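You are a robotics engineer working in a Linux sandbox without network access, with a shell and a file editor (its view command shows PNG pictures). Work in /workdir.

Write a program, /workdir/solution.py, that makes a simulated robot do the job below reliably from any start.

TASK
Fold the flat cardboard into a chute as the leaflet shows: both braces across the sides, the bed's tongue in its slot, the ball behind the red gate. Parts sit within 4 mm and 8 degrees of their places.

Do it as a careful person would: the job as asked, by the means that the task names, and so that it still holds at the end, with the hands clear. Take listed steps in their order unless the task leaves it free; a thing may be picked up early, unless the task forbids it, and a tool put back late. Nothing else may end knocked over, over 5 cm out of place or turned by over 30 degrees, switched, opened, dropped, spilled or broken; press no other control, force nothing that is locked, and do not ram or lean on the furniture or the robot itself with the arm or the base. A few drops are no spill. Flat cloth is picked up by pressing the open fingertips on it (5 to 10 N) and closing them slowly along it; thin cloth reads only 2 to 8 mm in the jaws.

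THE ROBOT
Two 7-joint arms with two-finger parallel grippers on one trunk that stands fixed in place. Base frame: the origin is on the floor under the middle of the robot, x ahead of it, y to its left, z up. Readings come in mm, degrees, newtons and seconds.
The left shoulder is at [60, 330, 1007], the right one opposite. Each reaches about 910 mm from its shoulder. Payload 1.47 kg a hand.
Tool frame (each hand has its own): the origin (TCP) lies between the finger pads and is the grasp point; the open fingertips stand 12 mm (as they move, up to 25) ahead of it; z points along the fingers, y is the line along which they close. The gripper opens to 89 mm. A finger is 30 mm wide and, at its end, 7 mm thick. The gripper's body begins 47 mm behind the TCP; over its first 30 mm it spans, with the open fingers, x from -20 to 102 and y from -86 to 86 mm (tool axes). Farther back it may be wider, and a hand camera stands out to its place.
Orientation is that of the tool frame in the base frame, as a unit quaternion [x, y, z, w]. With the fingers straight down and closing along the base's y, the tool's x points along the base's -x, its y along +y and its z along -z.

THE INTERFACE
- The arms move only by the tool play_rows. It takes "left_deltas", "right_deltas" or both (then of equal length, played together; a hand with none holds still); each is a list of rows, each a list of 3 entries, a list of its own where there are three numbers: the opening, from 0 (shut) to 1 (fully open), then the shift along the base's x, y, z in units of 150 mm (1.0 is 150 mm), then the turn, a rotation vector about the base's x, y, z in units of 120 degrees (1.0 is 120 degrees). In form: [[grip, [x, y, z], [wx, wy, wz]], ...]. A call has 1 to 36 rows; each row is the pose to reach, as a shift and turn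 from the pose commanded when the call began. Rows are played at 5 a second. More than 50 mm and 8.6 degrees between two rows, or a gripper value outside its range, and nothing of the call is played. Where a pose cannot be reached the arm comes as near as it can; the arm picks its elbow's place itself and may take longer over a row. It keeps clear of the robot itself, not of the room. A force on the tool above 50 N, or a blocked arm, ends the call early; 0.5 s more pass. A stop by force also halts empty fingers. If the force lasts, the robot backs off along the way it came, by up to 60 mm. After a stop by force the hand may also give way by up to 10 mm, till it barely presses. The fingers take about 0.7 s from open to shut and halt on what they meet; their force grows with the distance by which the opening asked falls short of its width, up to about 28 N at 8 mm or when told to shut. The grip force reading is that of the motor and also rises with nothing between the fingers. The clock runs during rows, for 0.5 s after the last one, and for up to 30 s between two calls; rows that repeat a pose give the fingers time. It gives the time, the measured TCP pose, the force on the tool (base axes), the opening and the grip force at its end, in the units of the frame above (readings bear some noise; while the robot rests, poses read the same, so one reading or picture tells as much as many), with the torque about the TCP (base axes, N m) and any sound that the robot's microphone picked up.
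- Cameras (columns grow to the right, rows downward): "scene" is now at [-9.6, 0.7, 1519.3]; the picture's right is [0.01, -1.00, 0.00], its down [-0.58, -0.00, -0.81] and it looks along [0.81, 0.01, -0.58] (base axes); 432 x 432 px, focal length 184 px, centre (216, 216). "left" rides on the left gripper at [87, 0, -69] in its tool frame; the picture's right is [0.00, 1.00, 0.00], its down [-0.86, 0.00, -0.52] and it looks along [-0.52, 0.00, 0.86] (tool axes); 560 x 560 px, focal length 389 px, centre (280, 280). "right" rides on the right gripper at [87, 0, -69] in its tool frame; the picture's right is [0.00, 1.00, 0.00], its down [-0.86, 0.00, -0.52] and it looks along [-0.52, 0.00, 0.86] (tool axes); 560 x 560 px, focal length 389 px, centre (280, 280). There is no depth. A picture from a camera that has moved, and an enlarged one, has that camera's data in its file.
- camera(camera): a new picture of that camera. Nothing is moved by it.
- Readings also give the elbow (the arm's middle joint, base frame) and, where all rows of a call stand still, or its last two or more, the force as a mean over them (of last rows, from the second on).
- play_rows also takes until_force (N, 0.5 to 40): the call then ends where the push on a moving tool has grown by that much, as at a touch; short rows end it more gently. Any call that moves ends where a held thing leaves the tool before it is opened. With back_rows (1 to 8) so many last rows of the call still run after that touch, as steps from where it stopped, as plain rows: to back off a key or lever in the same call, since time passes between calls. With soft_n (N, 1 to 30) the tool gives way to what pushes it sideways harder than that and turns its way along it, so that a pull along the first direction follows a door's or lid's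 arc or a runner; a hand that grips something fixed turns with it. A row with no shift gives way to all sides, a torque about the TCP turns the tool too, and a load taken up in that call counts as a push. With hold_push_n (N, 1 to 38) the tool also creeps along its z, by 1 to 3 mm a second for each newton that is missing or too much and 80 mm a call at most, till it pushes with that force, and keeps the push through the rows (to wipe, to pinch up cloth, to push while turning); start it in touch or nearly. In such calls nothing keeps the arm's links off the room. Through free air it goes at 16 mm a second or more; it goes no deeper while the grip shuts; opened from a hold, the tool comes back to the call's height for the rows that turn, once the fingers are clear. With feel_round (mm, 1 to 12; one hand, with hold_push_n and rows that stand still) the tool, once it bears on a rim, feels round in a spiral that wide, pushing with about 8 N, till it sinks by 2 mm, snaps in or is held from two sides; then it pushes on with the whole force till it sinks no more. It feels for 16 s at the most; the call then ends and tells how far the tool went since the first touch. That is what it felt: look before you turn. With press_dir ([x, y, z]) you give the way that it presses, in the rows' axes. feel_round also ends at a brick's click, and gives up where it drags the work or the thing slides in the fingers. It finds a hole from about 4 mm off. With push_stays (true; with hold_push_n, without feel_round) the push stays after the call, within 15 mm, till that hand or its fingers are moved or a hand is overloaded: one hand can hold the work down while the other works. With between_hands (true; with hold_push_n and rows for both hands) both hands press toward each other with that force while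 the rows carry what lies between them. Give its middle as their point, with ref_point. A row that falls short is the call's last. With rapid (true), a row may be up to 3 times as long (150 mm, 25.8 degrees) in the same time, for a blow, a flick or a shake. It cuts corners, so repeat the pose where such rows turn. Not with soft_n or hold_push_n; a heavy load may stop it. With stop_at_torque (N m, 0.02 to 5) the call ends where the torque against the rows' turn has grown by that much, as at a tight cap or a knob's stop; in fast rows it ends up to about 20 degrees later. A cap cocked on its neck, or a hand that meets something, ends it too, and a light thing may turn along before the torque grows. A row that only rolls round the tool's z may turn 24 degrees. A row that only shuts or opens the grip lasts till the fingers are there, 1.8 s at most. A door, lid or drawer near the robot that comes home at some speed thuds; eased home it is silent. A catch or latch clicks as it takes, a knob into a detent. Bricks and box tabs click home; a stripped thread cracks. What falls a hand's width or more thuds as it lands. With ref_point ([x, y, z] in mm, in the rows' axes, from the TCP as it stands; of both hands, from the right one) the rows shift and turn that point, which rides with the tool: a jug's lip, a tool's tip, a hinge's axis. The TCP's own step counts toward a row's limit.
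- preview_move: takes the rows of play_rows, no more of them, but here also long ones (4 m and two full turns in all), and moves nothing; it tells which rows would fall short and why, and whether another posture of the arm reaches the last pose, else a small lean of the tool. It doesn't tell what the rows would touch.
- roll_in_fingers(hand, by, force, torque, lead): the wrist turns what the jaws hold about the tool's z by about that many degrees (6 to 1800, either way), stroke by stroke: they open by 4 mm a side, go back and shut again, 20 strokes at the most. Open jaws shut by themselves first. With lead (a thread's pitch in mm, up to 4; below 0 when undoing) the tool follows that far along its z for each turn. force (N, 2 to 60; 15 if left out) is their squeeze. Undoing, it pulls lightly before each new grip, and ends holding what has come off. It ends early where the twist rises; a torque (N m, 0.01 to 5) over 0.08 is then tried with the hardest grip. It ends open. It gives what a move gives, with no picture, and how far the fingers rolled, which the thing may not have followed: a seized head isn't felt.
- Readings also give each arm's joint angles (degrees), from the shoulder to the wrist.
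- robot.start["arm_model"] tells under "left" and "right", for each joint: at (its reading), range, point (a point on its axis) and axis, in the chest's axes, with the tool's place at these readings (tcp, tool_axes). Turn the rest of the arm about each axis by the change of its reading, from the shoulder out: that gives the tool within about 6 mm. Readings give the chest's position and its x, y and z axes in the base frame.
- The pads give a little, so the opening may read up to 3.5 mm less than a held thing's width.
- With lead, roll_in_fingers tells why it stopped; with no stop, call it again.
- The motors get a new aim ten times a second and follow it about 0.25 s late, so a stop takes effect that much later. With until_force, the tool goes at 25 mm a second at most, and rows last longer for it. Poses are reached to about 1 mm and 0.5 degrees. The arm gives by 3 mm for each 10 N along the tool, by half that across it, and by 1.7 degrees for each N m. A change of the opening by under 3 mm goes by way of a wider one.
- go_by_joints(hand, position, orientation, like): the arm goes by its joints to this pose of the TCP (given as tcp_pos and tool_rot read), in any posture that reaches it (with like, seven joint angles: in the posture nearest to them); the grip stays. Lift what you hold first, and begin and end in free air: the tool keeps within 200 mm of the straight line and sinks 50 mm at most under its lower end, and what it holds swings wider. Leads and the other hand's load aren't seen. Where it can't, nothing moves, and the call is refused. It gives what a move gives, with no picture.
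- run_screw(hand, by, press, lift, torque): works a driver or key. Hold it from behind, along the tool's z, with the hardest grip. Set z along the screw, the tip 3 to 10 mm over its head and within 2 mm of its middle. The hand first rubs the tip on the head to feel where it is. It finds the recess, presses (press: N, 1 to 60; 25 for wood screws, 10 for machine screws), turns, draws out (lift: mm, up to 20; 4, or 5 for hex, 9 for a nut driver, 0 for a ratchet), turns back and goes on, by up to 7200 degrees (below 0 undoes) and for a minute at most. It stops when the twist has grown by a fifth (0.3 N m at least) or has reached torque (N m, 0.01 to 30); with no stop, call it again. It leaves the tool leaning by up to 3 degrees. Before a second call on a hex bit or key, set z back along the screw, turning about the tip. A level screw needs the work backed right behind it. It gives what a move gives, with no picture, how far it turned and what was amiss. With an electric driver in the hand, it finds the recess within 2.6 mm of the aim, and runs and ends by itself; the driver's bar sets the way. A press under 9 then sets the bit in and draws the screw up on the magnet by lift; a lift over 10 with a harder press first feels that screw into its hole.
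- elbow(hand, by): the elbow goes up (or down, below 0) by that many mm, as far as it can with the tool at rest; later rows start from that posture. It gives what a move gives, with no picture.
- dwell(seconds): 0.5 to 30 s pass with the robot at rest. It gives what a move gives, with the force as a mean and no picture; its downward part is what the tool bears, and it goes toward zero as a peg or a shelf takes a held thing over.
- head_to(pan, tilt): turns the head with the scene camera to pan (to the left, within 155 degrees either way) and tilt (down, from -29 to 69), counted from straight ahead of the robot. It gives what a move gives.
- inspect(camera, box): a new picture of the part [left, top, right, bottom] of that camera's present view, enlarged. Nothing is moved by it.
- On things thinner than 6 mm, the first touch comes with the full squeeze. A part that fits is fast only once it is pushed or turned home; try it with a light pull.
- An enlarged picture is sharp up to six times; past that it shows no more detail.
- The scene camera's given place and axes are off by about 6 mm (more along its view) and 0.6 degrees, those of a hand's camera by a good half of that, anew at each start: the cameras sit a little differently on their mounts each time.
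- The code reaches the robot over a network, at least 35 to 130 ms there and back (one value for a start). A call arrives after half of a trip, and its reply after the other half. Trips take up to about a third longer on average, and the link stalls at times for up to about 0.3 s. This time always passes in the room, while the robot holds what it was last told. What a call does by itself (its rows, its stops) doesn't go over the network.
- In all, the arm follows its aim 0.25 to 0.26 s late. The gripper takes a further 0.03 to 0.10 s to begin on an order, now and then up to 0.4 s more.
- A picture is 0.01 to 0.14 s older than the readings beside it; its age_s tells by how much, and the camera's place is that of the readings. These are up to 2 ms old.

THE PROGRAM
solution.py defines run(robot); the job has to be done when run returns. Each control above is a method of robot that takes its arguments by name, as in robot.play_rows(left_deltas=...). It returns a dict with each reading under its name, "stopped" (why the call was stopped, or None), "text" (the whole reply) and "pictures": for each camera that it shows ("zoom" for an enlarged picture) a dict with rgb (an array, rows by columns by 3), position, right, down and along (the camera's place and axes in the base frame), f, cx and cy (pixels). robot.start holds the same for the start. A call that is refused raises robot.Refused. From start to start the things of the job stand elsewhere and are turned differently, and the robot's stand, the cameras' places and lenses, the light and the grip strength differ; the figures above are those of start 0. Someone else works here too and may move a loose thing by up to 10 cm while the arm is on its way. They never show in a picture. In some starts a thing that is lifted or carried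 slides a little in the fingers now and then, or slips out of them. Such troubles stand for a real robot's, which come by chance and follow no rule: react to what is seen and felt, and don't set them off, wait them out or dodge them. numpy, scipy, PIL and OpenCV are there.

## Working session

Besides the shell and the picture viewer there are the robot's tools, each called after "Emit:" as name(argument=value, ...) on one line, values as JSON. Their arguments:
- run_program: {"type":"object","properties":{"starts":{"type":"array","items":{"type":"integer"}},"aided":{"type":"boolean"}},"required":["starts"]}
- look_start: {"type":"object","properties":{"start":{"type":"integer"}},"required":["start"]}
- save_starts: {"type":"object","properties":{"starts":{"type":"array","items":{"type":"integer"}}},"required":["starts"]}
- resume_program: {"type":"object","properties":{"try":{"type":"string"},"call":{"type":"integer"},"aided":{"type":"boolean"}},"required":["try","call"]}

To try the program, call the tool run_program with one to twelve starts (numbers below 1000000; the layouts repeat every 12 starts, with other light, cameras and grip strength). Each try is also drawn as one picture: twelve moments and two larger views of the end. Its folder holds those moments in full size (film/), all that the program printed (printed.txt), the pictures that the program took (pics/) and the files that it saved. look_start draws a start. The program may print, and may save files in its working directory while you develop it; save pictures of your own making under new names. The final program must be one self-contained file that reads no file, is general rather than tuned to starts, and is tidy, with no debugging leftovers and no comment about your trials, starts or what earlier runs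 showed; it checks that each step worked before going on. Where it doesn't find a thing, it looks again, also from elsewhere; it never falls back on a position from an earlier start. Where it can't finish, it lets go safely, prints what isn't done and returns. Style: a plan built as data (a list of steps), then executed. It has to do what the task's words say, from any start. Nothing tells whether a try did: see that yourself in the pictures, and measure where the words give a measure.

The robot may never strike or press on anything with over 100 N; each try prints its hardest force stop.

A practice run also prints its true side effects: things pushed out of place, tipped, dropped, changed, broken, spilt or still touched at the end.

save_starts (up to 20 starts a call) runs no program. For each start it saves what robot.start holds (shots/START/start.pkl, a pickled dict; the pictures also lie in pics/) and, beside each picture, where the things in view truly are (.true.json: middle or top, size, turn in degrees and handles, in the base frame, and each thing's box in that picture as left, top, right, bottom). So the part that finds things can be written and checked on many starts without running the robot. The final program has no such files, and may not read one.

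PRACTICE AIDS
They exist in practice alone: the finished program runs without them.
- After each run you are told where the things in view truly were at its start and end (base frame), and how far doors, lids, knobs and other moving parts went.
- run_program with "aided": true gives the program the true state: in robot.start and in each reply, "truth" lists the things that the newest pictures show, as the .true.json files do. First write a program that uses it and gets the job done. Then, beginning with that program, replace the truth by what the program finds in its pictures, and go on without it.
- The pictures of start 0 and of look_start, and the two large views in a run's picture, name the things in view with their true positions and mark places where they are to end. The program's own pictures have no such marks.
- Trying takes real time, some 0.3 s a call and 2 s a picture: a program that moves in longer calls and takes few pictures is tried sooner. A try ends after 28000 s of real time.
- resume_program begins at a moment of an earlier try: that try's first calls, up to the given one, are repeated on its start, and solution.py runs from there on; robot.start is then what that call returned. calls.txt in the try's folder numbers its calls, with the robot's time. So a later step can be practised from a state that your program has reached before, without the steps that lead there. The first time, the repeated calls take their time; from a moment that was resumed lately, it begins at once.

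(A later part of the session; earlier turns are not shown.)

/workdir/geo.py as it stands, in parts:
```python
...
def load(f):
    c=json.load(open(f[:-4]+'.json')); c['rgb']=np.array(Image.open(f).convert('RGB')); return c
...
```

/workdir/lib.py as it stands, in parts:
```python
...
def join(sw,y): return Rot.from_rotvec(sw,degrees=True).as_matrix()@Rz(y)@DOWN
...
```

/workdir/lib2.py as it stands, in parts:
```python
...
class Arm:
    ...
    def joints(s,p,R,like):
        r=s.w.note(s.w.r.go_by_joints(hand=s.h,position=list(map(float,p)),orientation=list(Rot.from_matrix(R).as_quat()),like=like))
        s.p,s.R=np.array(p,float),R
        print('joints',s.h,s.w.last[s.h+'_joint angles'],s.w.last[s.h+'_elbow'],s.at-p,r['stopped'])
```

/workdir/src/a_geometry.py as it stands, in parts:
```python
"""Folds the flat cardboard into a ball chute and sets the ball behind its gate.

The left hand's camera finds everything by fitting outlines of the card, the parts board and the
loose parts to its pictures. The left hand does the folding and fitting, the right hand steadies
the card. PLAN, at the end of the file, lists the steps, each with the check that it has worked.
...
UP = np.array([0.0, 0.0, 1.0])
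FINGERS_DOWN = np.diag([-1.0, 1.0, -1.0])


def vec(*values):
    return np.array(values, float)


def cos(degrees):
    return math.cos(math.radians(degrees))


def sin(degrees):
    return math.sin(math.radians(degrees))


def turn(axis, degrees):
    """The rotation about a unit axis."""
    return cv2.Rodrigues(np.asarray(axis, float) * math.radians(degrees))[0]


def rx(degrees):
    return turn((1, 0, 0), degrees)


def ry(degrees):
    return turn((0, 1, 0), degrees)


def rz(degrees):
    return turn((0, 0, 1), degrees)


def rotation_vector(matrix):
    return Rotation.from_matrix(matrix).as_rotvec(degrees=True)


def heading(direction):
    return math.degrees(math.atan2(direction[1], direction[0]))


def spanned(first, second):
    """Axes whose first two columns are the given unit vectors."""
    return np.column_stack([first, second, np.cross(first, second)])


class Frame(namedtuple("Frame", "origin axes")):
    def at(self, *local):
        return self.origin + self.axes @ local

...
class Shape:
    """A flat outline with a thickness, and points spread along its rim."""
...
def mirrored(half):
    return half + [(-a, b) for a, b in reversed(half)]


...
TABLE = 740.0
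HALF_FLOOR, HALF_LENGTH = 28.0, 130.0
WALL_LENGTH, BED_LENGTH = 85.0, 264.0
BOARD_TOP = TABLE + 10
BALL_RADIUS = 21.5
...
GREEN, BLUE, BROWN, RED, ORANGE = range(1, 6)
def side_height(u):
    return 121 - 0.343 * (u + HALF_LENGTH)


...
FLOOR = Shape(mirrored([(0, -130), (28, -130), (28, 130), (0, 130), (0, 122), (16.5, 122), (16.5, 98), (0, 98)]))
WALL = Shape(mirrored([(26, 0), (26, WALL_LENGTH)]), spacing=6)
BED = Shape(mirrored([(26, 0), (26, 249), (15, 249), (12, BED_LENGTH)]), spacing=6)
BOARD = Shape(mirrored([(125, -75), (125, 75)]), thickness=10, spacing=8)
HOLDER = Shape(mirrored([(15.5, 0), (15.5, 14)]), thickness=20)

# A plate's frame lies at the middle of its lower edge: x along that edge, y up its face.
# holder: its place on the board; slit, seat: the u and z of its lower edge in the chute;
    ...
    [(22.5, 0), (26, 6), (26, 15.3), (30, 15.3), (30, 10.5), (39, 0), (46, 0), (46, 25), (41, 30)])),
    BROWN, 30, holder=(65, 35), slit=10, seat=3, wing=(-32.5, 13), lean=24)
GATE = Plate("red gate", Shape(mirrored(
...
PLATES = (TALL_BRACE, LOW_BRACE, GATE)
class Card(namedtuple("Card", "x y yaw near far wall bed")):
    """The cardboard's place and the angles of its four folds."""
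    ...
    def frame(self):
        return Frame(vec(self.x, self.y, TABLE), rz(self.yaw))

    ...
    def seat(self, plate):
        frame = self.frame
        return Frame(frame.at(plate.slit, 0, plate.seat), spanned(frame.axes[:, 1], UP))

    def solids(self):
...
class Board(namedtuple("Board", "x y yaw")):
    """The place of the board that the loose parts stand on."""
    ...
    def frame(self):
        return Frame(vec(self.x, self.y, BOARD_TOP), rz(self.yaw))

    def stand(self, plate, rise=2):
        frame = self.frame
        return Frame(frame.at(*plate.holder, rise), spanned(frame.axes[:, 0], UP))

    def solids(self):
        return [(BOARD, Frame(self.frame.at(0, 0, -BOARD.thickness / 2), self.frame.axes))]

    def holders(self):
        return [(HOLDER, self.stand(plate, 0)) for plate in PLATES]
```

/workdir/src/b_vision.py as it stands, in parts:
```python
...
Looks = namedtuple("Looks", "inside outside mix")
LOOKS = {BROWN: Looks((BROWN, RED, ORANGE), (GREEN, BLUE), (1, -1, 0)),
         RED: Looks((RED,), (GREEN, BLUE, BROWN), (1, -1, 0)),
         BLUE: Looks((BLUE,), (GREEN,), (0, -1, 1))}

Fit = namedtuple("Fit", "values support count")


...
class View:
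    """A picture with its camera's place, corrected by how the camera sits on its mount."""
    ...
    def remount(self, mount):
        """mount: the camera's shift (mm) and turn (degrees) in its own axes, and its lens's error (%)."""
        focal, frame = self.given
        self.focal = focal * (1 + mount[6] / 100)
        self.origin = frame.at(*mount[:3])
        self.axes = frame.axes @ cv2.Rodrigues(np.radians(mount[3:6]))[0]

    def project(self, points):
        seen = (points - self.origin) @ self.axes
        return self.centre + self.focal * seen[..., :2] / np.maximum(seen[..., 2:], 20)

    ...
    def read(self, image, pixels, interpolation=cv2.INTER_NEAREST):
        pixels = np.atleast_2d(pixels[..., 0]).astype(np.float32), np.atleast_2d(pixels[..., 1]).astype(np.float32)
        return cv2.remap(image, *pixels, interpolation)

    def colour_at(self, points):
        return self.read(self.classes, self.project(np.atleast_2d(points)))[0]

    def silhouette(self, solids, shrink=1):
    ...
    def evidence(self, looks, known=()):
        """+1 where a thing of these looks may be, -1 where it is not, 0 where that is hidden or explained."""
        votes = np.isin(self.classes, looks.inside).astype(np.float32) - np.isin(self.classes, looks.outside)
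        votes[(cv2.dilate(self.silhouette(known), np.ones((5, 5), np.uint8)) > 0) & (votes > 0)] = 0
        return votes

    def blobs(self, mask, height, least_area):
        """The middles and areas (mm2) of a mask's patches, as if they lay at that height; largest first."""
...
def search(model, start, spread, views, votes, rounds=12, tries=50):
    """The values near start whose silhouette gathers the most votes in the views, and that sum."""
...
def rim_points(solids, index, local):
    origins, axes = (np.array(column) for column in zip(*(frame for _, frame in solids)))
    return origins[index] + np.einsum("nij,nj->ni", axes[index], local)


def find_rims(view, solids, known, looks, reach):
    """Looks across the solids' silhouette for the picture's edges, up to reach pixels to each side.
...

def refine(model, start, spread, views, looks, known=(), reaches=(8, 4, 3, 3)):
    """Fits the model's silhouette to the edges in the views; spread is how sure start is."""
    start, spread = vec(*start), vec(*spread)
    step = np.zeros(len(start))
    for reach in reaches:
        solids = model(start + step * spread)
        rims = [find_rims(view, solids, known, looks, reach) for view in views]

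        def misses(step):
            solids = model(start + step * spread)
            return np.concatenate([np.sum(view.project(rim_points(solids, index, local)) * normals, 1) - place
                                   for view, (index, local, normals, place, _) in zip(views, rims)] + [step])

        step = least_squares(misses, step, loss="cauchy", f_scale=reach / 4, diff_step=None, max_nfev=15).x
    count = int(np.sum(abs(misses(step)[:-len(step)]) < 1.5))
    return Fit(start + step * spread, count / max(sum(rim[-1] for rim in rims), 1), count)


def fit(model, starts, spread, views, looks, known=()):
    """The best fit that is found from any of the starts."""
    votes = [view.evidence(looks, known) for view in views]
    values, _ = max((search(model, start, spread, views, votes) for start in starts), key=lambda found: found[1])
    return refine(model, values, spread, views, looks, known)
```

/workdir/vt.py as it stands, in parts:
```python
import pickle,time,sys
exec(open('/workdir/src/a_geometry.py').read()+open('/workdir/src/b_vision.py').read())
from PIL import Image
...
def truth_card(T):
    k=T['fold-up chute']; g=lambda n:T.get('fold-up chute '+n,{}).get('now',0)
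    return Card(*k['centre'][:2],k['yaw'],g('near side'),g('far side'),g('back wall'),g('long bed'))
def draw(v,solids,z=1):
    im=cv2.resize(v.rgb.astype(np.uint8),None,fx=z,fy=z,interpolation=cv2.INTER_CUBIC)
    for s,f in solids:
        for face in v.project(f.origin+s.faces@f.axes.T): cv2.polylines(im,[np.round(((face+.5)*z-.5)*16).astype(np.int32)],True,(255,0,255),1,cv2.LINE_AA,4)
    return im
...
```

View /workdir/m.png

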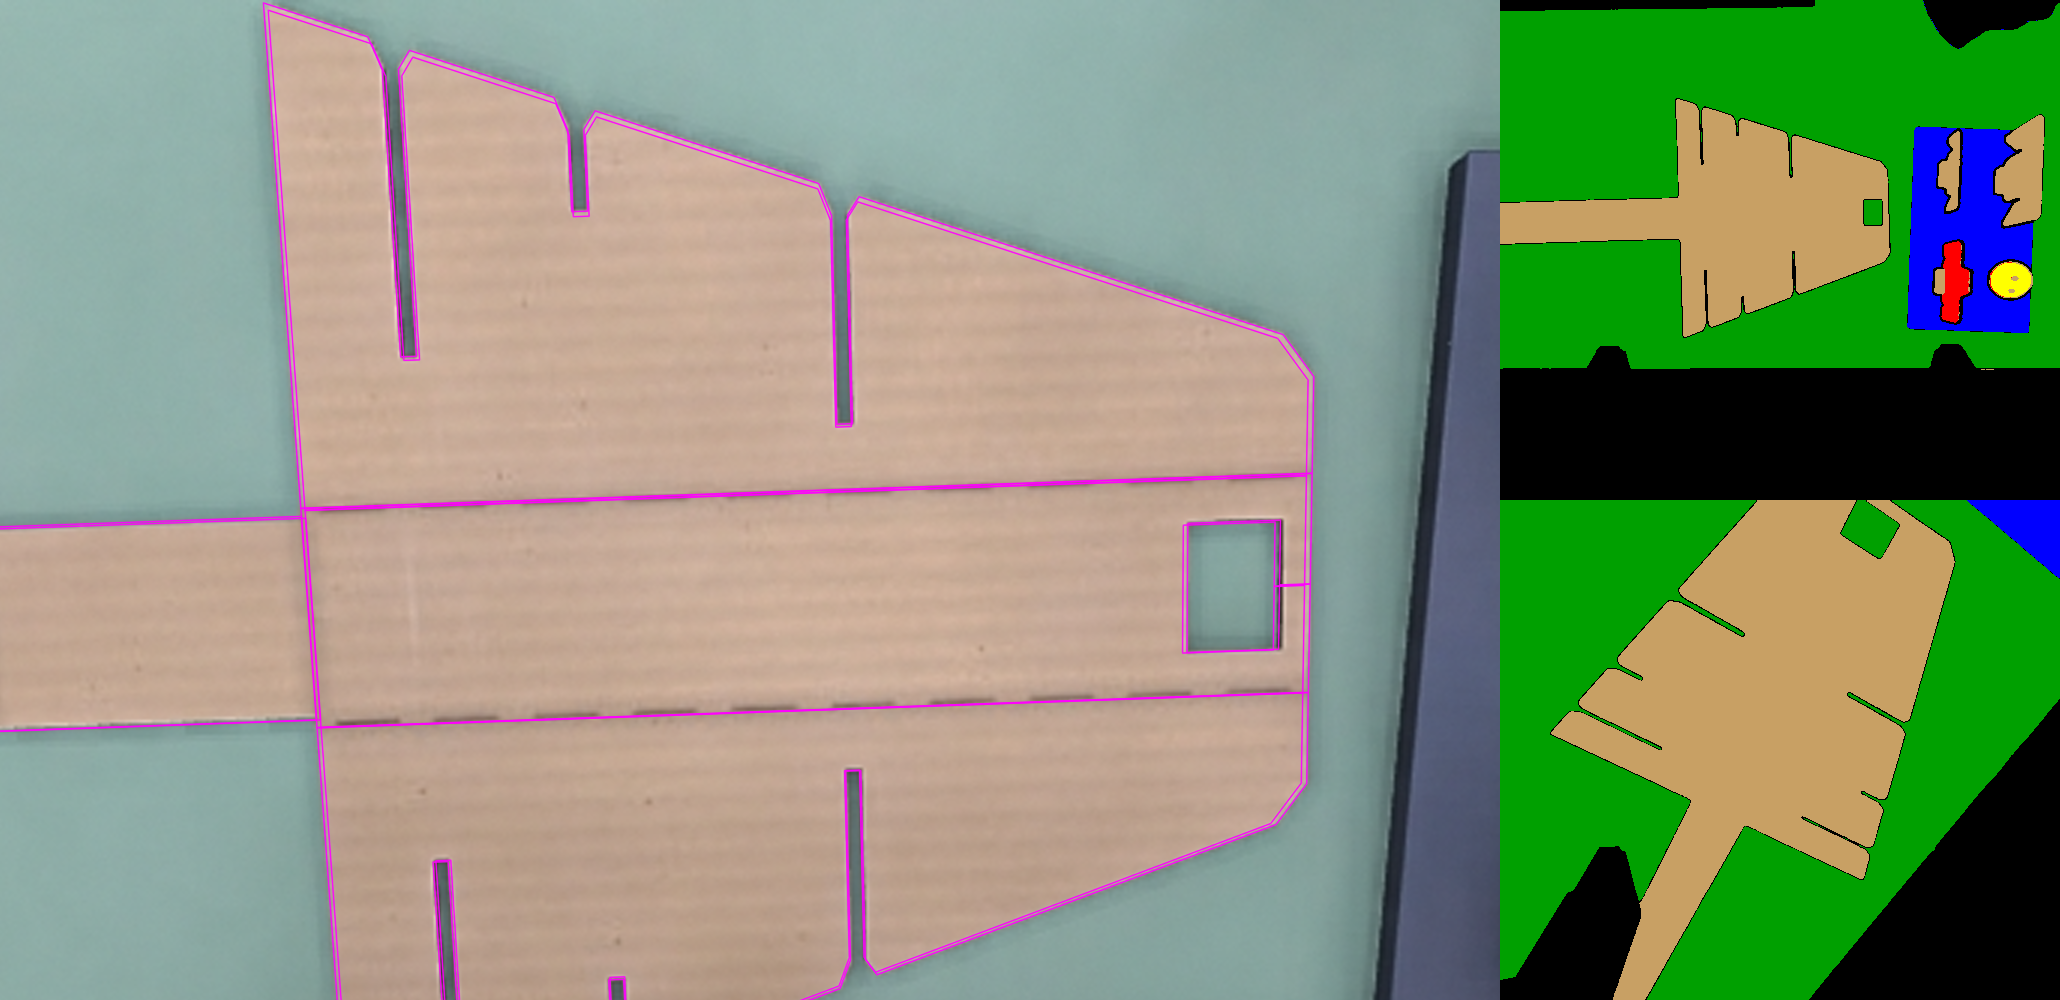

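```bash
cd /workdir; cat > vt2.py <<'E'
from vt import *
S=pickle.load(open('runs/044_start10/shots.pkl','rb')); m=np.array([-1.14, 0.57, -5.12, -0.08, 0.49, 0.21, -0.07])
rng=np.random.default_rng(1); ims=[]
def card(ids,fitted=(),known=lambda c:[]):
    V=[View(S[i][2],m) for i in ids]; tr=truth_card(S[ids[-1]][4]); sp=np.array([8,8,3,12,12,10,3.])
    if tr.bed>50: sp=np.array([8,8,3,2,2,3,3.])
    def model(t): c=Card(*t); return c.solids()+[(p.shape,c.seat(p)) for p in fitted]
    for k in range(2):
        t=time.time(); f=fit(model,[np.array(tr)+sp*rng.uniform(-1.3,1.3,7)],sp,V,LOOKS[BROWN],known(tr))
        print(ids,S[ids[0]][0],f.values-np.array(tr),'%.2f'%f.support,f.count,'%.1fs'%(time.time()-t),np.array(tr)[3:] if k else '')
    ims.append(draw(V[-1],model(f.values)))
card([7]);card([8]);card([9]);card([10]);card([11]);card([12]);card([11,12]);card([15]);card([16])
card([17],PLATES[:1]);card([20],PLATES[:1]);card([21],PLATES[:1]);card([22],PLATES[:2]);card([23],PLATES[:2]);card([26,27],PLATES[:2]);card([31],PLATES[:2]);card([32],PLATES);card([35],PLATES)
ims=[ims[i] for i in (0,3,5,8,9,13,14,16)]
Image.fromarray(np.vstack([np.hstack(ims[:4]),np.hstack(ims[4:])])).resize((1800,900),Image.LANCZOS).save('m.png')
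E
python vt2.py
```

```text
[7] creased [ 0.8  0.3 -0.1  1.5 -0.4 -5.   5.2] 0.98 426 0.6s 
[7] creased [ 0.8  0.3 -0.1  1.5 -0.4 -5.1  5.3] 0.98 426 0.6s [ 0.   0.  23.2 -2.2]
[8] rolled [ 1.1  0.1 -0.3  0.4  0.6 -5.3  3.5] 0.73 304 0.6s 
[8] rolled [ 1.1  0.1 -0.3  0.5  0.6 -5.1  2.9] 0.73 304 0.6s [19.6 18.2 21.5 -1.9]
[9] held [ 0.9 -0.4 -0.1  0.4 -0.  -2.2  1.5] 0.86 310 0.6s 
[9] held [ 0.9 -0.4 -0.1  0.5 -0.  -2.2  1.3] 0.86 311 0.7s [19.1 17.5 22.5 -1.8]
[10] held [ 0.9 -0.1  0.1  0.7 -0.1 -2.8  1.7] 0.97 381 0.6s 
[10] held [ 0.9 -0.1  0.1  0.7 -0.1 -2.9  2.2] 0.97 381 0.6s [64.5 16.6 24.7 -1.4]
[11] folded [ 0.7  0.3  0.3  0.7 -0.2 -5.3  2.8] 0.98 383 0.6s 
[11] folded [ 0.7  0.3  0.3  0.7 -0.2 -5.5  4. ] 0.98 383 0.6s [64.1 73.8 25.2 -1.4]
[12] folded [ 0.4  0.1  0.2  0.8  0.  -4.4 -1.1] 1.00 296 0.6s 
[12] folded [ 0.4  0.1  0.2  0.8  0.  -4.  -3.9] 1.00 296 0.6s [64.1 73.8 25.2 -1.4]
[11, 12] folded [ 0.6  0.1  0.2  0.7 -0.  -4.3  0.1] 1.00 679 0.9s 
[11, 12] folded [ 0.6  0.1  0.2  0.7 -0.  -4.4  0.9] 0.99 679 0.9s [64.1 73.8 25.2 -1.4]
[15] carried [ 1.2  0.4  0.1  0.2  0.4 -4.8  5.3] 0.89 300 0.6s 
[15] carried [ 1.2  0.4  0.1  0.2  0.4 -5.   5.8] 0.89 300 0.7s [64.1 73.8 25.2 -1.4]
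[16] hover [ 1.4 -0.3 -0.6 -3.  -0.1 -2.7  2.7] 0.75 228 0.8s 
[16] hover [ 1.4 -0.3 -0.6  9.2 -0.1 -2.5  2.7] 0.72 231 0.7s [90.3 89.8 26.3 -1.4]
[17] tall in [ 0.7  0.2 -0.4  0.4 -0.6 -4.8  5.2] 0.93 317 0.8s 
[17] tall in [ 0.7  0.2 -0.4  0.4 -0.6 -4.9  1.3] 0.93 313 0.7s [88.1 89.5 26.4 -1.4]
[20] carried [ 0.9  0.4 -0.4  0.4 -0.2 -7.9 -5.2] 0.86 310 0.7s 
[20] carried [ 0.9  0.4 -0.4  0.4 -0.2 -8.2  1. ] 0.86 310 0.7s [88.1 89.5 26.4 -1.4]
[21] hover [  1.1   0.4  -0.4   0.4  -0.2 -15.6   0.9] 0.90 246 0.7s 
[21] hover [  1.1   0.4  -0.4   0.4  -0.2 -14.4   1.2] 0.90 246 0.7s [88.1 89.5 26.4 -1.4]
[22] low in [ 0.5  0.1 -0.4  0.5 -0.7 -5.4 -1.1] 0.94 318 0.8s 
[22] low in [ 0.6  0.1 -0.3  0.5  7.4 -5.8 -0.8] 0.92 295 0.8s [88.1 89.5 26.4 -1.4]
[23] strip [  0.2   0.   -0.4   0.3  16.4 -10.7  12.4] 0.71 292 1.1s 
[23] strip [ -0.1  -0.   -0.5   0.5  -0.  -10.4  11.9] 0.98 369 1.0s [88.  89.5 26.4 -1.3]
[26, 27] bed in [ 2.2 -0.  -0.6 -0.5  0.8  0.1 -0. ] 0.88 550 1.2s 
[26, 27] bed in [ 0.8  0.1 -0.3  0.6 -0.3  0.2 -1.8] 0.98 587 1.1s [ 88.2  89.4  93.  106. ]
[31] hover [ 1.   0.2 -0.3  0.4 -0.2  0.5 -1.7] 0.94 251 0.8s 
[31] hover [ 1.   0.2 -0.3  0.4 -0.2  0.5 -1.7] 0.94 249 0.8s [ 88.2  89.4  93.  106. ]
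[32] gate in [ 1.2 -0.4 -0.4  0.2 -0.2 -2.5 -0.8] 0.96 343 0.9s 
[32] gate in [ 1.2 -0.4 -0.4  0.2 -0.2 -2.6 -1.4] 0.96 345 0.9s [ 89.4  89.3  93.  105.9]
[35] hover [ 0.9 -0.2 -0.2  0.6 -0.3  0.2 -2.5] 0.97 265 1.0s 
[35] hover [ 0.9 -0.2 -0.2  0.6 -0.3  0.2 -5.2] 0.97 266 0.9s [ 89.5  89.3  93.  105.9]
```

View /workdir/m.png

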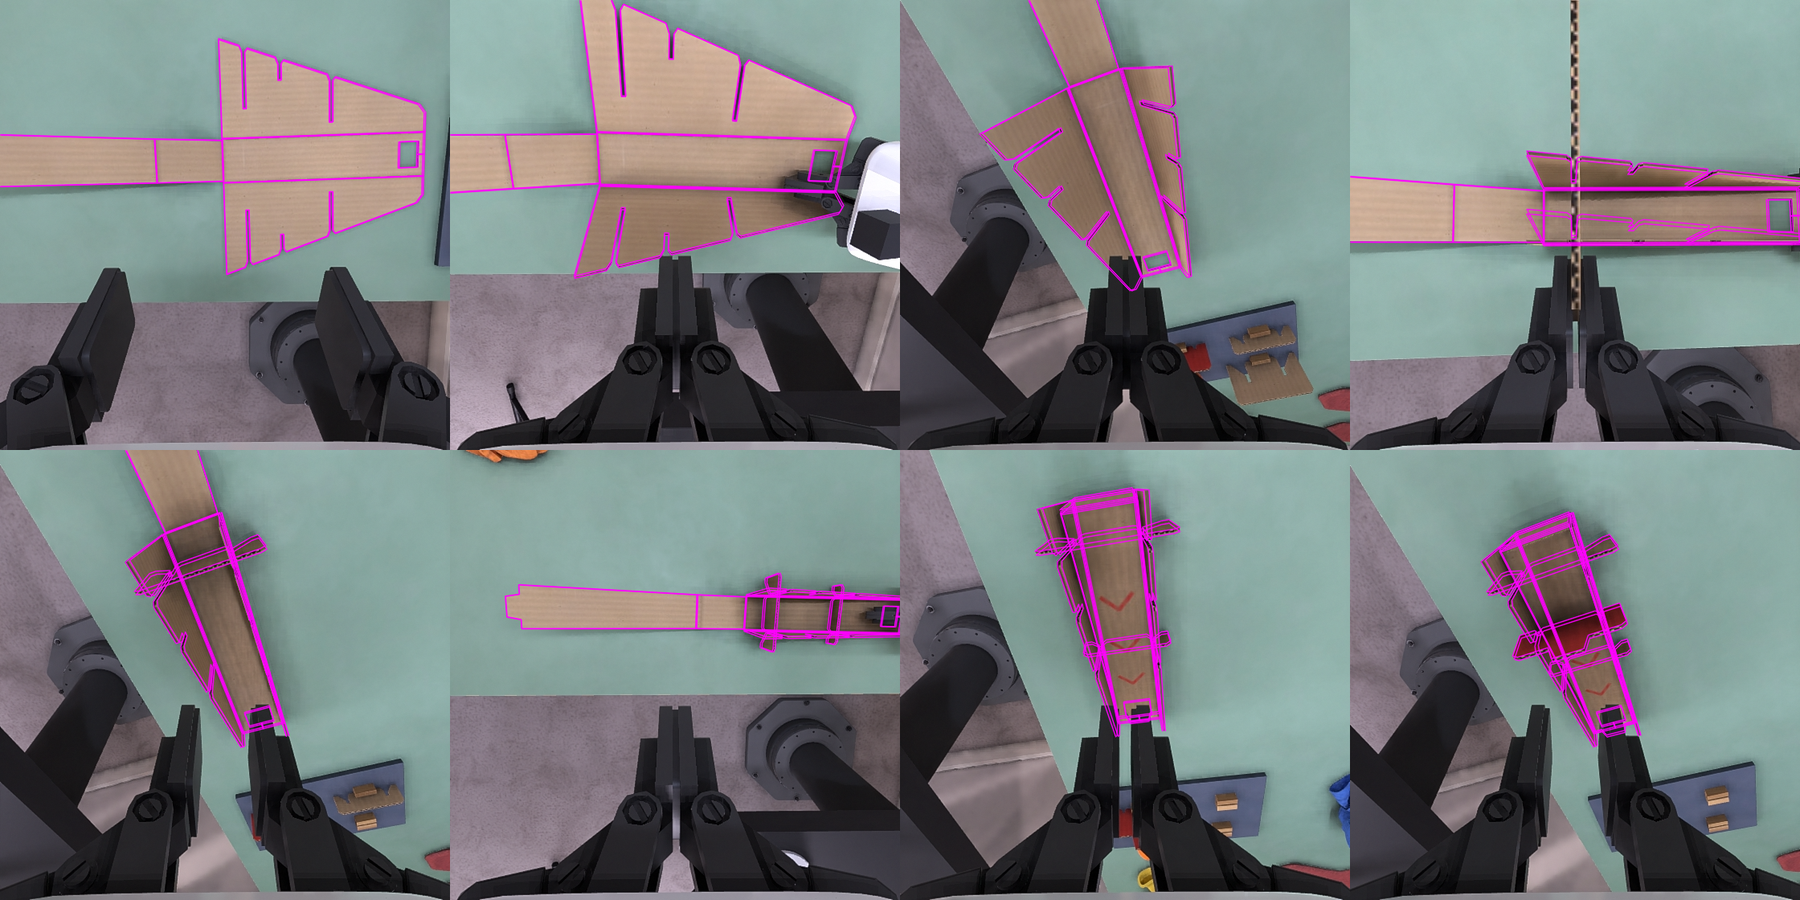

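```bash
cd /workdir; cat > vt3.py <<'E'
from vt import *
S=pickle.load(open('runs/044_start10/shots.pkl','rb')); m=np.array([-1.14, 0.57, -5.12, -0.08, 0.49, 0.21, -0.07])
def resid(V,solids,looks,known,groups):
    for v in V:
        idx,loc,n,place,_=find_rims(v,solids,known,looks,4); P=rim_points(solids,idx,loc); px=v.project(P)
        e=(place-np.sum(px*n,1))*((P-v.origin)@v.axes[:,2])/v.focal
        print('  ',' '.join('%s %.2f(%d)'%(k,np.median(e[g(idx,loc)]),g(idx,loc).sum()) for k,g in groups.items() if g(idx,loc).sum()))
for i in (2,4,6,7,11,23):
    V=[View(S[i][2],m)]; tr=truth_card(S[i][4])
    f=refine(lambda t:Card(*t).solids(),tr,[3,3,1,2,2,.01,.01],V,LOOKS[BROWN]); print(i,S[i][0],end='')
    resid(V,Card(*f.values).solids(),LOOKS[BROWN],[],dict(wallL=lambda i,l:(i==3)&(l[:,0]<0),wallR=lambda i,l:(i==3)&(l[:,0]>0),bedL=lambda i,l:(i==4)&(l[:,0]<-25),bedR=lambda i,l:(i==4)&(l[:,0]>25),sh=lambda i,l:(i==4)&(abs(l[:,1]-249)<.1),tip=lambda i,l:(i==4)&(l[:,1]>263),near=lambda i,l:(i==1)&(l[:,1]>side_height(l[:,0])-1),far=lambda i,l:(i==2)&(l[:,1]>side_height(l[:,0])-1),back=lambda i,l:(i<3)&(i>0)&(l[:,0]<-129),front=lambda i,l:(i==0)&(l[:,1]>129)))
ims=[]
for ids in ([0],[5],[13],[18],[28]):
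    V=[View(S[i][2],m) for i in ids]; T=S[ids[0]][4]; b=T['small parts board']; tr=np.array([*b['centre'][:2],b['yaw']+90])
    f=fit(lambda t:Board(*t).solids(),[tr+[15,-12,6]],(20,20,10),V,LOOKS[BLUE]); print(ids,'board',f.values-tr,f[1:]); B=Board(*f.values); so=B.solids()+B.holders()
    for p in PLATES:
        fr=B.stand(p)
        def model(t): return [(p.shape,Frame(fr.origin+t[:3],cv2.Rodrigues(np.radians(t[3:]))[0]@fr.axes))]
        g=fit(model,[np.zeros(6)],(4,3,1,2,1,2),V,LOOKS[p.colour],B.holders()+[(q.shape,B.stand(q)) for q in PLATES if q is not p]); s=model(g.values); so+=s
        print('   ',p.name,g.values,s[0][1].at(0,p.height/2,0)-T[p.name]['centre'],'%.2f'%g.support,g.count)
    c=V[0].project(B.frame.origin).astype(int); im=draw(V[0],so,2); im=np.pad(im,((400,400),(400,400),(0,0))); ims.append(im[2*c[1]+50:2*c[1]+750,2*c[0]+100:2*c[0]+700])
Image.fromarray(np.hstack(ims[1:4])).save('m.png')
E
python vt3.py
```

```text
2 s1   wallL -0.53(8) wallR -0.69(8) near -0.01(59) far -0.01(59) back 0.04(60) front -0.24(14)
4 s3   wallL -0.36(14) wallR -0.77(14) bedL -0.29(42) bedR -0.83(6) sh -0.53(1) tip -0.68(2) near 0.02(59) far -0.04(50) back -0.03(60) front -0.17(6)
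6 s4   wallL -0.49(14) wallR -0.66(14) bedL -0.59(42) bedR -0.50(42) sh -1.45(4) tip -1.44(4) near 0.00(54) far -0.01(50) back 0.06(60)
7 creased   wallL -0.36(14) wallR -0.56(14) bedL -0.69(27) bedR -0.49(26) near -0.02(59) far -0.01(59) back 0.12(60) front -0.22(14)
11 folded   wallL -0.45(14) wallR -0.82(14) bedL -0.60(9) bedR -0.86(8) near -0.08(59) far -0.03(59) back -0.14(59) front -0.25(14)
23 strip   wallL -0.34(14) wallR -0.70(14) bedL -0.76(42) bedR -0.62(42) sh -0.67(4) tip -0.72(4) near -0.09(46) far -0.06(41) back 0.05(53)
[0] board [ 1.1 -2.3  0. ] (np.float64(0.8157894736842105), 62)
    tall brace [ 0.1  1.8 -0.6 -0.   0.1  0.1] [ 1.   0.5 -0.1] 0.97 91
    low brace [ 0.2  1.8 -0.2 -0.3  0.1  0.1] [ 0.5  0.3 -0.2] 1.00 44
    red gate [ 0.   1.4 -0.4 -3.   0.3 -0.2] [0.6 1.1 0.1] 0.96 67
[5] board [ 0.9 -0.5 -0. ] (np.float64(1.0), 99)
    tall brace [ 0.2 -0.   0.2  0.4 -0.3  0.2] [0.7 0.1 0.7] 0.95 86
    low brace [ 0.4  0.6 -0.   1.6  0.1  0.1] [ 0.5  0.3 -0. ] 0.82 41
    red gate [-0.6  0.5 -0.3  3.   0.4 -0.1] [-0.2 -1.5  0.1] 0.98 49
[13] board [ 0.8 -0.3 -0. ] (np.float64(0.8875), 71)
    tall brace [ 0.5 -0.5  0.   0.3  0.4  0.1] [1.2 0.  0.5] 1.00 89
    low brace [ 0.7  0.  -0.5  1.4  0.5  0.2] [ 0.8  0.1 -0.5] 1.00 49
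    red gate [-0.4 -0.   0.   4.2  0.  -0.2] [-0.4 -2.4  0.5] 1.00 14
[18] board [ 1.   0.5 -0.2] (np.float64(0.6144578313253012), 51)
    tall brace [ -4.7   9.4  -0.3 -13.2   1.   -1.4] [  92.6 -444.7    8.3] 0.08 8
    low brace [ 0.6 -1.1 -0.   0.6  0.1  0.1] [ 0.9 -0.2 -0. ] 1.00 46
    red gate [-1.7 -1.3 -0.9 -3.9  0.9  0.1] [-0.8  1.9 -0.5] 0.80 49
[28] board [ 1.7 -0.  -0.3] (np.float64(0.8378378378378378), 62)
    tall brace [17.1  9.   0.3 -4.   0.4 -2.9] [ 113.7 -458.1    9.8] 0.23 5
    low brace [ 6.2  1.2  0.4 -2.8  0.1 -1.5] [ 112.2 -286.7    9.4] 0.00 0
    red gate [ 1.  -0.4  0.1 -4.   0.1 -0.1] [2.2 1.4 0.6] 0.87 53
```

View /workdir/m.png

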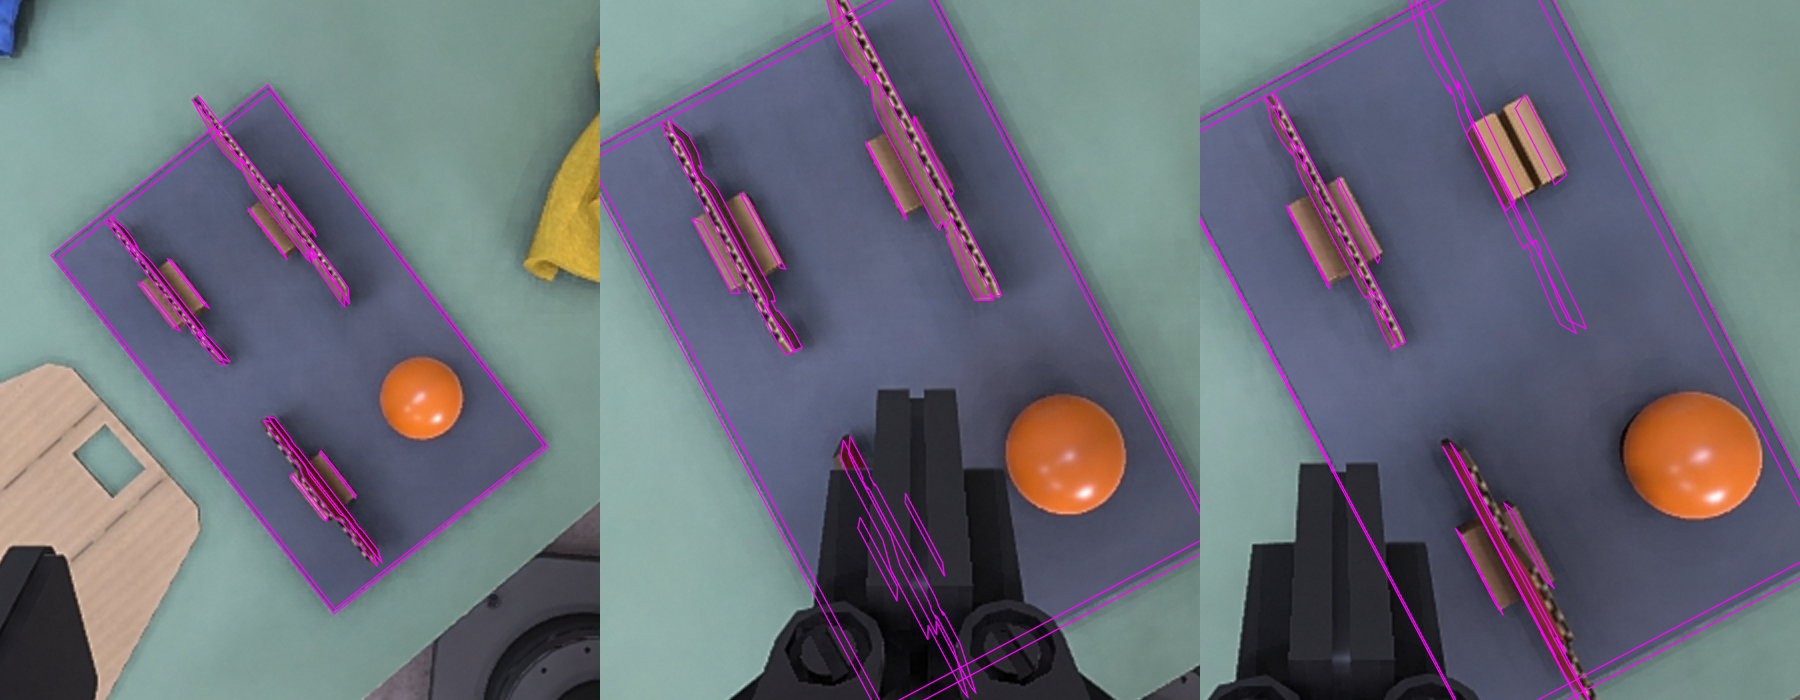

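```bash
cd /workdir; python - <<'E'
s=open('src/a_geometry.py').read()
s=s.replace("FINGERS_DOWN = np.diag([-1.0, 1.0, -1.0])\n","")
s=s.replace("WALL_LENGTH, BED_LENGTH = 85.0, 264.0","WALL_LENGTH, BED_LENGTH = 85.0, 263.0")
s=s.replace("mirrored([(26, 0), (26, WALL_LENGTH)])","mirrored([(25.4, 0), (25.4, WALL_LENGTH)])")
s=s.replace("[(26, 0), (26, 249), (15, 249), (12, BED_LENGTH)]","[(25.4, 0), (25.4, 248), (15, 248), (12, BED_LENGTH)]")
s=s.replace("wing=(-32.5, 13), lean=24","wing=(-32.5, 14.5), lean=24")
s=s.replace('''def rx(degrees):
    return turn((1, 0, 0), degrees)


''','')
s=s.replace('''def rotation_vector(matrix):''','''def turn_by(degrees):
    """The rotation of a rotation vector."""
    return cv2.Rodrigues(np.radians(degrees))[0]


def rotation_vector(matrix):''')
s=s.replace('''    return cv2.Rodrigues(np.asarray(axis, float) * math.radians(degrees))[0]''','''    return turn_by(np.asarray(axis, float) * degrees)''')
s=s.replace('''HOLDER = Shape(mirrored([(15.5, 0), (15.5, 14)]), thickness=20)
''','''HOLDER = Shape(mirrored([(15.5, 0), (15.5, 14)]), thickness=20)
BALL = Shape([(BALL_RADIUS * cos(a), BALL_RADIUS * sin(a)) for a in range(0, 360, 12)], thickness=0)
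''')
open('src/a_geometry.py','w').write(s)
s=open('src/b_vision.py').read()
s=s.replace('''         RED: Looks((RED,), (GREEN, BLUE, BROWN), (1, -1, 0)),
''','''         ORANGE: Looks((ORANGE,), (GREEN, BLUE, BROWN, RED), (1, 0, -1)),
''')
s=s.replace('''Fit = namedtuple("Fit", "values support count")
''','''
class Fit(namedtuple("Fit", "values support count")):
    """support: the least share of a view's silhouette that lies on edges; count: the points that do."""

    @property
    def good(self):
        return self.support > 0.55 and self.count >= 20
''')
s=s.replace("frame.axes @ cv2.Rodrigues(np.radians(mount[3:6]))[0]","frame.axes @ turn_by(mount[3:6])")
s=s[:s.index("def refine(")]+'''def refine(model, start, spread, views, looks, known=(), reaches=(8, 4, 3, 3)):
    """Fits the model's silhouette to the edges in the views; spread is how sure start is."""
    start, spread = vec(*start), vec(*spread)

    def misses(step):
        solids = model(start + step * spread)
        return [np.sum(view.project(rim_points(solids, index, local)) * normals, 1) - place
                for view, (index, local, normals, place, _) in zip(views, rims)]

    step = np.zeros(len(start))
    for reach in reaches:
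        solids = model(start + step * spread)
        rims = [find_rims(view, solids, known, looks, reach) for view in views]
        step = least_squares(lambda s: np.concatenate(misses(s) + [s]), step,
                             loss="cauchy", f_scale=reach / 4, max_nfev=15).x
    counts = [int(np.sum(abs(miss) < 1.5)) for miss in misses(step)]
    shares = [count / rim[-1] for count, rim in zip(counts, rims) if rim[-1] >= 12]
    return Fit(start + step * spread, min(shares, default=0), sum(counts))


def fit(model, starts, spread, views, looks, known=()):
    """The best fit that is found from any of the starts."""
    votes = [view.evidence(looks, known) for view in views]
    values, _ = max((search(model, start, spread, views, votes) for start in starts), key=lambda found: found[1])
    return refine(model, values, spread, views, looks, known)


def fit_plate(plate, guesses, spread, views, known):
    """The plate's frame near one of the guesses, or None. spread: of its shift and of its turn."""
    middle = vec(0, plate.height / 2, 0)

    def frame(values):
        axes = turn_by(values[3:6]) @ guesses[round(values[6])].axes
        return Frame(values[:3] - axes @ middle, axes)

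    starts = [(*guess.at(*middle), 0, 0, 0, k) for k, guess in enumerate(guesses)]
    found = fit(lambda values: [(plate.shape, frame(values))], starts, (*spread, 0), views, LOOKS[BROWN], known)
    return frame(found.values) if found.good else None


def fit_ball(view, height):
    """The middle of a ball in the view that lies at about that height, or None."""
    def disc(middle):
        toward = (view.origin - middle) / np.linalg.norm(view.origin - middle)
        across = np.cross(toward, view.axes[:, 1])
        across /= np.linalg.norm(across)
        return [(BALL, Frame(middle, spanned(across, np.cross(toward, across))))]

    for point, area in view.blobs(view.classes == ORANGE, height, 450):
        if area < 2600:
            found = fit(disc, [point], (8, 8, 8), [view], LOOKS[ORANGE])
            if found.support > 0.7 and found.count >= 14 and abs(found.values[2] - height) < 35:
                return found.values
    return None
'''
open('src/b_vision.py','w').write(s)
E
cat > src/c_arm.py <<'E'


# -------------------------------------------------------------------------------------- arms

OPEN = 88.7
HALF_FINGER = 15.0
CAMERA_PLACE, CAMERA_AHEAD, CAMERA_DOWN = vec(87, 0, -69), vec(-0.516, 0, 0.857), vec(-0.857, 0, -0.516)


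class Setback(Exception):
    """A move or a look did not go as planned."""


def finger_reach(opening):
    """How far the fingertips stand ahead of the TCP."""
    return float(np.interp(opening, [0, 20, 45, 66, 78, OPEN], [24.4, 24.8, 23.0, 19.8, 16.8, 12.5]))


def hand_axes(facing, lean=0):
    """Fingers down with the camera's side toward the heading facing, then leaning that way."""
    return rz(facing) @ ry(-lean) @ np.diag([1.0, -1.0, -1.0])


class Link:
    """The robot, with its latest readings."""

    def __init__(self, robot):
        self.robot = robot
        self.readings = dict(robot.start)

    def call(self, control, **arguments):
        try:
            reply = getattr(self.robot, control)(**arguments)
        except self.robot.Refused as refusal:
            raise Setback(f"{control} was refused: {refusal}") from None
        self.readings.update(reply)
        return reply

    def wait(self, seconds):
        self.call("dwell", seconds=seconds)


class Arm:
    """One arm, and the pose and opening that it was last told to take."""

    def __init__(self, link, name):
        self.link, self.name = link, name
        self.model = link.readings["arm_model"][name]
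        self.chest = vec(*link.readings["chest position"])
        self.shoulder = self.chest + self.model["point"][0]
        self.opening = min(self.width, OPEN)
        self.heard_click = False
        self.adopt_readings()

    @property
    def width(self):
        return self.link.readings[self.name + "_width"]

    @property
    def measured(self):
        return vec(*self.link.readings[self.name + "_tcp_pos"])

    def adopt_readings(self):
        self.position = self.measured
        self.axes = Rotation.from_quat(self.link.readings[self.name + "_tool_rot"]).as_matrix()

    def settle(self):
        self.link.wait(1)
        self.adopt_readings()

    def bearing(self, point):
        return heading(point - self.shoulder)

    def forward(self, joints):
        origin, axes = self.chest, np.eye(3)
        for angle, at, point, axis in zip(joints, self.model["at"], self.model["point"], self.model["axis"]):
            step = turn(axis, angle - at)
            origin, axes = origin + axes @ (point - step @ point), axes @ step
        return origin + axes @ self.model["tcp"], axes @ np.transpose(self.model["tool_axes"])

    def posture(self, position, axes):
        """Joint angles for the pose with the elbow up and the wrist untwisted, or None if out of reach."""
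        def misses(joints):
            at, turned = self.forward(joints)
            return np.concatenate([at - position, 300 * (turned - axes).ravel(), (0.04, 0.015) * joints[[2, 4]]])

        low, high = np.transpose(self.model["range"])
        base = self.bearing(position) * np.sign(self.model["axis"][0][2])
        tries = []
        for wrist in (60, -30):
            seed = min((vec(base, 10, 0, 110, 0, wrist, roll) for roll in (-120, -40, 40, 120)),
                       key=lambda joints: np.linalg.norm(misses(joints)[3:]))
            tries.append(least_squares(misses, seed, bounds=(low + 3, high - 3), max_nfev=40))
        best = min(tries, key=lambda found: found.cost)
        return best.x if np.linalg.norm(best.fun[:-2]) < 1.5 else None

    def reaches(self, position, axes):
        return self.posture(position, axes) is not None

    def travel(self, position, axes, like=None):
        """Goes through free air to the pose: by the joints, or else in a straight line."""
        like = self.posture(position, axes) if like is None else like
        if like is None:
            raise Setback(f"the {self.name} hand can't reach {position.round()}")
        try:
            reply = self.link.call("go_by_joints", hand=self.name, position=position.tolist(), like=list(map(float, like)),
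                                   orientation=Rotation.from_matrix(axes).as_quat().tolist())
        except Setback:
            self.move(position, axes)
            return
        self.position, self.axes = position, axes
        if reply["stopped"]:
            self.adopt_readings()
            raise Setback(reply["stopped"])

    def play(self, poses, **options):
        """Plays (position, axes, opening) poses as rows. True if a touch that was asked for ended them."""
        for first in range(0, len(poses), 36):
            batch = poses[first:first + 36]
            rows = [[float(np.clip(opening / OPEN, 0, 1)), ((position - self.position) / 150).tolist(),
                     (rotation_vector(axes @ self.axes.T) / 120).tolist()] for position, axes, opening in batch]
            reply = self.link.call("play_rows", **{self.name + "_deltas": rows}, **options)
            self.position, self.axes, self.opening = batch[-1]
            self.heard_click |= "heard: click" in reply["text"]
            pressing = "hold_push_n" in options
            short = "out of reach" in reply["text"] or not pressing and np.linalg.norm(self.measured - self.position) > 15
            if reply["stopped"] or short or pressing:
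                self.adopt_readings()
            if "as much as was asked" in (reply["stopped"] or ""):
                return True
            if reply["stopped"] or short:
                raise Setback(reply["stopped"] or f"the {self.name} hand fell short")
        return False

    def move(self, position=None, axes=None, opening=None, step=40, rest=0, **options):
        """Goes straight to the pose in rows of at most step mm, then stands still for rest rows."""
        shift = np.zeros(3) if position is None else position - self.position
        swing = np.zeros(3) if axes is None else rotation_vector(axes @ self.axes.T)
        change = 0 if opening is None else opening - self.opening
        count = max(1, math.ceil(np.linalg.norm(shift) / step), math.ceil(np.linalg.norm(swing) / min(8, step / 5 + 1)))
        poses = [(self.position + shift * share, turn_by(swing * share) @ self.axes, self.opening + change * share)
                 for share in np.arange(1, count + 1) / count]
        return self.play(poses + poses[-1:] * rest, **options)

    def shift(self, offset, **options):
        return self.move(self.position + offset, **options)

    def touch(self, position, force, step=4):
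        """Goes slowly toward the position. True if it met something on the way."""
        return self.move(position, step=step, until_force=force)

    def grip(self, opening):
        self.move(opening=opening, rest=3)
E
cat > src/d_eye.py <<'E'


# ------------------------------------------------------------------------ keeping things in sight

# Spots on the table to look down on when a thing is searched for, the nearest first.
SURVEY = [vec(x, y, TABLE) for x, y in ((640, 200), (640, -100), (640, 450), (800, 100), (620, -300))]


class Scene:
    """What is known of the things on the table, kept up to date with the left hand's camera."""

    def __init__(self, link, arm):
        self.link, self.arm = link, arm
        self.mount = np.zeros(7)
        self.card = self.board = None
        self.standing = list(PLATES)
        self.fitted = []
        self.first_views = []

    def snap(self):
        self.link.wait(0.5)
        return View(self.link.call("camera", camera="left")["pictures"]["left"], self.mount)

    def view(self, point, distance, facing, lean):
        """A picture of the point, leaning the hand further where the arm's reach calls for it."""
        for more in (0, 12, 24, 36):
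            axes = hand_axes(facing, lean + more)
            position = point - axes @ (CAMERA_PLACE + distance * (CAMERA_AHEAD - 0.2 * CAMERA_DOWN))
            like = self.arm.posture(position, axes)
            if like is not None:
                self.arm.travel(position, axes, like)
                return self.snap()
        raise Setback(f"there is no view of {point.round()}")

    def view_from_robot(self, point, distance, swing=0, lean=31):
        return self.view(point, distance, self.arm.bearing(point) + swing, lean)

    def chute_solids(self, values):
        card = Card(*values)
        return card.solids() + [(plate.shape, card.seat(plate)) for plate in self.fitted]

    def board_solids(self, without=None):
        """The holders and the plates that stand in them."""
        if self.board is None:
            return []
        return self.board.holders() + [(p.shape, self.board.stand(p)) for p in self.standing if p is not without]

    def search_table(self, thing, model, guesses, spread, colour, near=None):
        """Finds a large thing anywhere on the table; guesses hold its values after x and y."""
        spots = SURVEY if near is None else sorted(SURVEY, key=lambda spot: np.linalg.norm(spot - near))
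        for spot in spots:
            view = self.view_from_robot(spot, 480)
            for point, _ in view.blobs(view.classes == colour, TABLE, 8000)[:2]:
                starts = []
                for guess in guesses:
                    start = vec(*point[:2], *guess)
                    for middle, _ in view.blobs(view.silhouette(model(start)), TABLE, 0)[:1]:
                        start[:2] += (point - middle)[:2]
                    starts.append(start)
                found = fit(model, starts, spread, [view], LOOKS[colour])
                if found.good:
                    return found.values, view
        raise Setback(f"the {thing} is not to be found")

    def find_flat_card(self):
        """Finds the card, and from several views of it, how the camera sits on its mount."""
        def flat(values):
            return Card(*values[:3], 0, 0, 0, 0).solids()

        def flat_through_mount(values):
            for view in views:
                view.remount(values[3:])
            return flat(values)

        place, first = self.search_table("cardboard", flat, [(yaw,) for yaw in range(-150, -29, 30)], (20, 20, 12), BROWN)
        middle = Card(*place, 0, 0, 0, 0).frame.at(-30, 0, 0)
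        views = [first] + [self.view(middle, 320, facing, lean) for facing, lean in ((-60, 10), (0, 25), (90, 0))]
        found = refine(flat_through_mount, (*place, *self.mount), (20, 20, 5, 4, 4, 4, 0.5, 0.5, 0.5, 0.2),
                       views, LOOKS[BROWN], reaches=(12, 8, 4, 3, 3))
        if not found.good:
            raise Setback("the views of the cardboard don't agree")
        flat_through_mount(found.values)
        self.card, self.mount, self.first_views = Card(*found.values[:3], 0, 0, 0, 0), found.values[3:], views

    def is_table(self, points):
        """Whether the first views showed the table, or the card on it, at all these points."""
        return np.any([np.isin(view.colour_at(points), (GREEN, BROWN)) for view in self.first_views], axis=0).all()

    def find_board(self):
        """Updates the board's place, and gives the view that shows it."""
        def model(values):
            return Board(*values).solids()

        if self.board is not None:
            view = self.view_from_robot(self.board.frame.origin, 340, lean=38)
            found = fit(model, [self.board], (15, 15, 6), [view], LOOKS[BLUE])
            if found.good:
                self.board = Board(*found.values)
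                return view
        near = self.card.frame.at(300, 0, 0)
        self.board = Board(*self.search_table("parts board", model, [(-30,), (0,), (30,)], (20, 20, 12), BLUE, near)[0])
        return self.view_from_robot(self.board.frame.origin, 340, lean=38)

    def fit_card(self, views, guesses, spread, known=()):
        found = fit(self.chute_solids, guesses, spread, views, LOOKS[BROWN], self.board_solids() + list(known))
        return Card(*found.values) if found.good else None

    def observe_card(self, expected=None, strip=False, known=()):
        """Measures the card, which is as it was last seen or else as expected; searches if it is neither."""
        guesses = [self.card] + ([expected] if expected else [])
        loose = 3 if self.fitted else 10
        spread = (10, 10, 4, loose, loose, 10, 8)
        for searched in (False, True):
            frame, facing = guesses[-1].frame, guesses[-1].yaw + 90
            views = [self.view(frame.at(-40, 0, 20), 340, facing + 70, 0),
                     self.view(frame.at(-250, 0, 60), 460, facing, 20) if strip else
                     self.view(frame.at(-50, 0, 20), 340, facing, 15)]
            card = self.fit_card(views, guesses, spread, known)
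            if card:
                self.card = card
                return card
            if not searched:
                shapes = [(guess.yaw + swing, *guess[3:]) for guess in guesses for swing in (-25, 0, 25)]
                wide = (20, 20, 12, 2 * loose, 2 * loose, 20, 20)
                guesses = [Card(*self.search_table("cardboard", self.chute_solids, shapes, wide, BROWN, frame.origin)[0])]
        raise Setback("the cardboard's folds can't be made out")

    def confirm_card(self, known=()):
        """Checks from where the hand is that the card lies where it did, and corrects its place."""
        found = self.fit_card([self.snap()], [self.card], (4, 4, 1, 1, 1, 1, 1), known)
        if not found or math.dist(found[:2], self.card[:2]) > 12:
            raise Setback("the cardboard has moved")
        self.card = self.card._replace(x=found.x, y=found.y, yaw=found.yaw)
        return self.card

    def surroundings(self, plate):
        return self.chute_solids(self.card) + self.board_solids(without=plate)

    def find_plate(self, plate, last_seen):
        """The plate's frame, and the views that show it: in its holder, or wherever it has come to lie."""
        views = [self.find_board()]
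        known = self.surroundings(plate)
        frame = fit_plate(plate, [self.board.stand(plate)], (8, 3, 2, 2, 3, 2), views, known)
        if frame:
            return frame, views
        area = cv2.contourArea(np.float32(plate.shape.corners))
        spots = [self.board.frame.origin, self.card.frame.origin] + SURVEY
        for spot in sorted(spots, key=lambda s: np.linalg.norm(s - last_seen))[:5]:
            view = self.view_from_robot(spot, 440)
            unexplained = (view.evidence(LOOKS[BROWN], known) > 0) & (view.classes == plate.colour)
            patches = [point for point, size in view.blobs(unexplained, BOARD_TOP, area / 8) if size < 1.6 * area]
            for point in sorted(patches, key=lambda p: np.linalg.norm(p - last_seen))[:3]:
                if np.linalg.norm(point - last_seen) > 400:
                    continue
                views = [self.view_from_robot(point, 280, swing, lean) for swing, lean in ((-35, 45), (15, 20))]
                poses = [rz(a) for a in range(0, 360, 45)] + [spanned(rz(a)[:, 0], UP) for a in range(0, 180, 45)]
                guesses = [Frame(point + UP * axes[2, 1] * plate.height / 3 - axes[:, 1] * plate.height / 2, axes)
                           for axes in poses]
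                frame = fit_plate(plate, guesses, (10, 10, 7, 14, 14, 20), views, known)
                if frame:
                    return frame, views
        raise Setback(f"the {plate.name} is not to be found")

    def find_ball(self):
        height = BOARD_TOP + BALL_RADIUS - 5
        ball = fit_ball(self.find_board(), height)
        for spot in sorted(SURVEY, key=lambda s: np.linalg.norm(s - self.board.frame.origin)):
            if ball is None:
                ball = fit_ball(self.view_from_robot(spot, 480), height)
        if ball is None:
            raise Setback("the ball is not to be found")
        return ball
E
```

```text
(no output)
```

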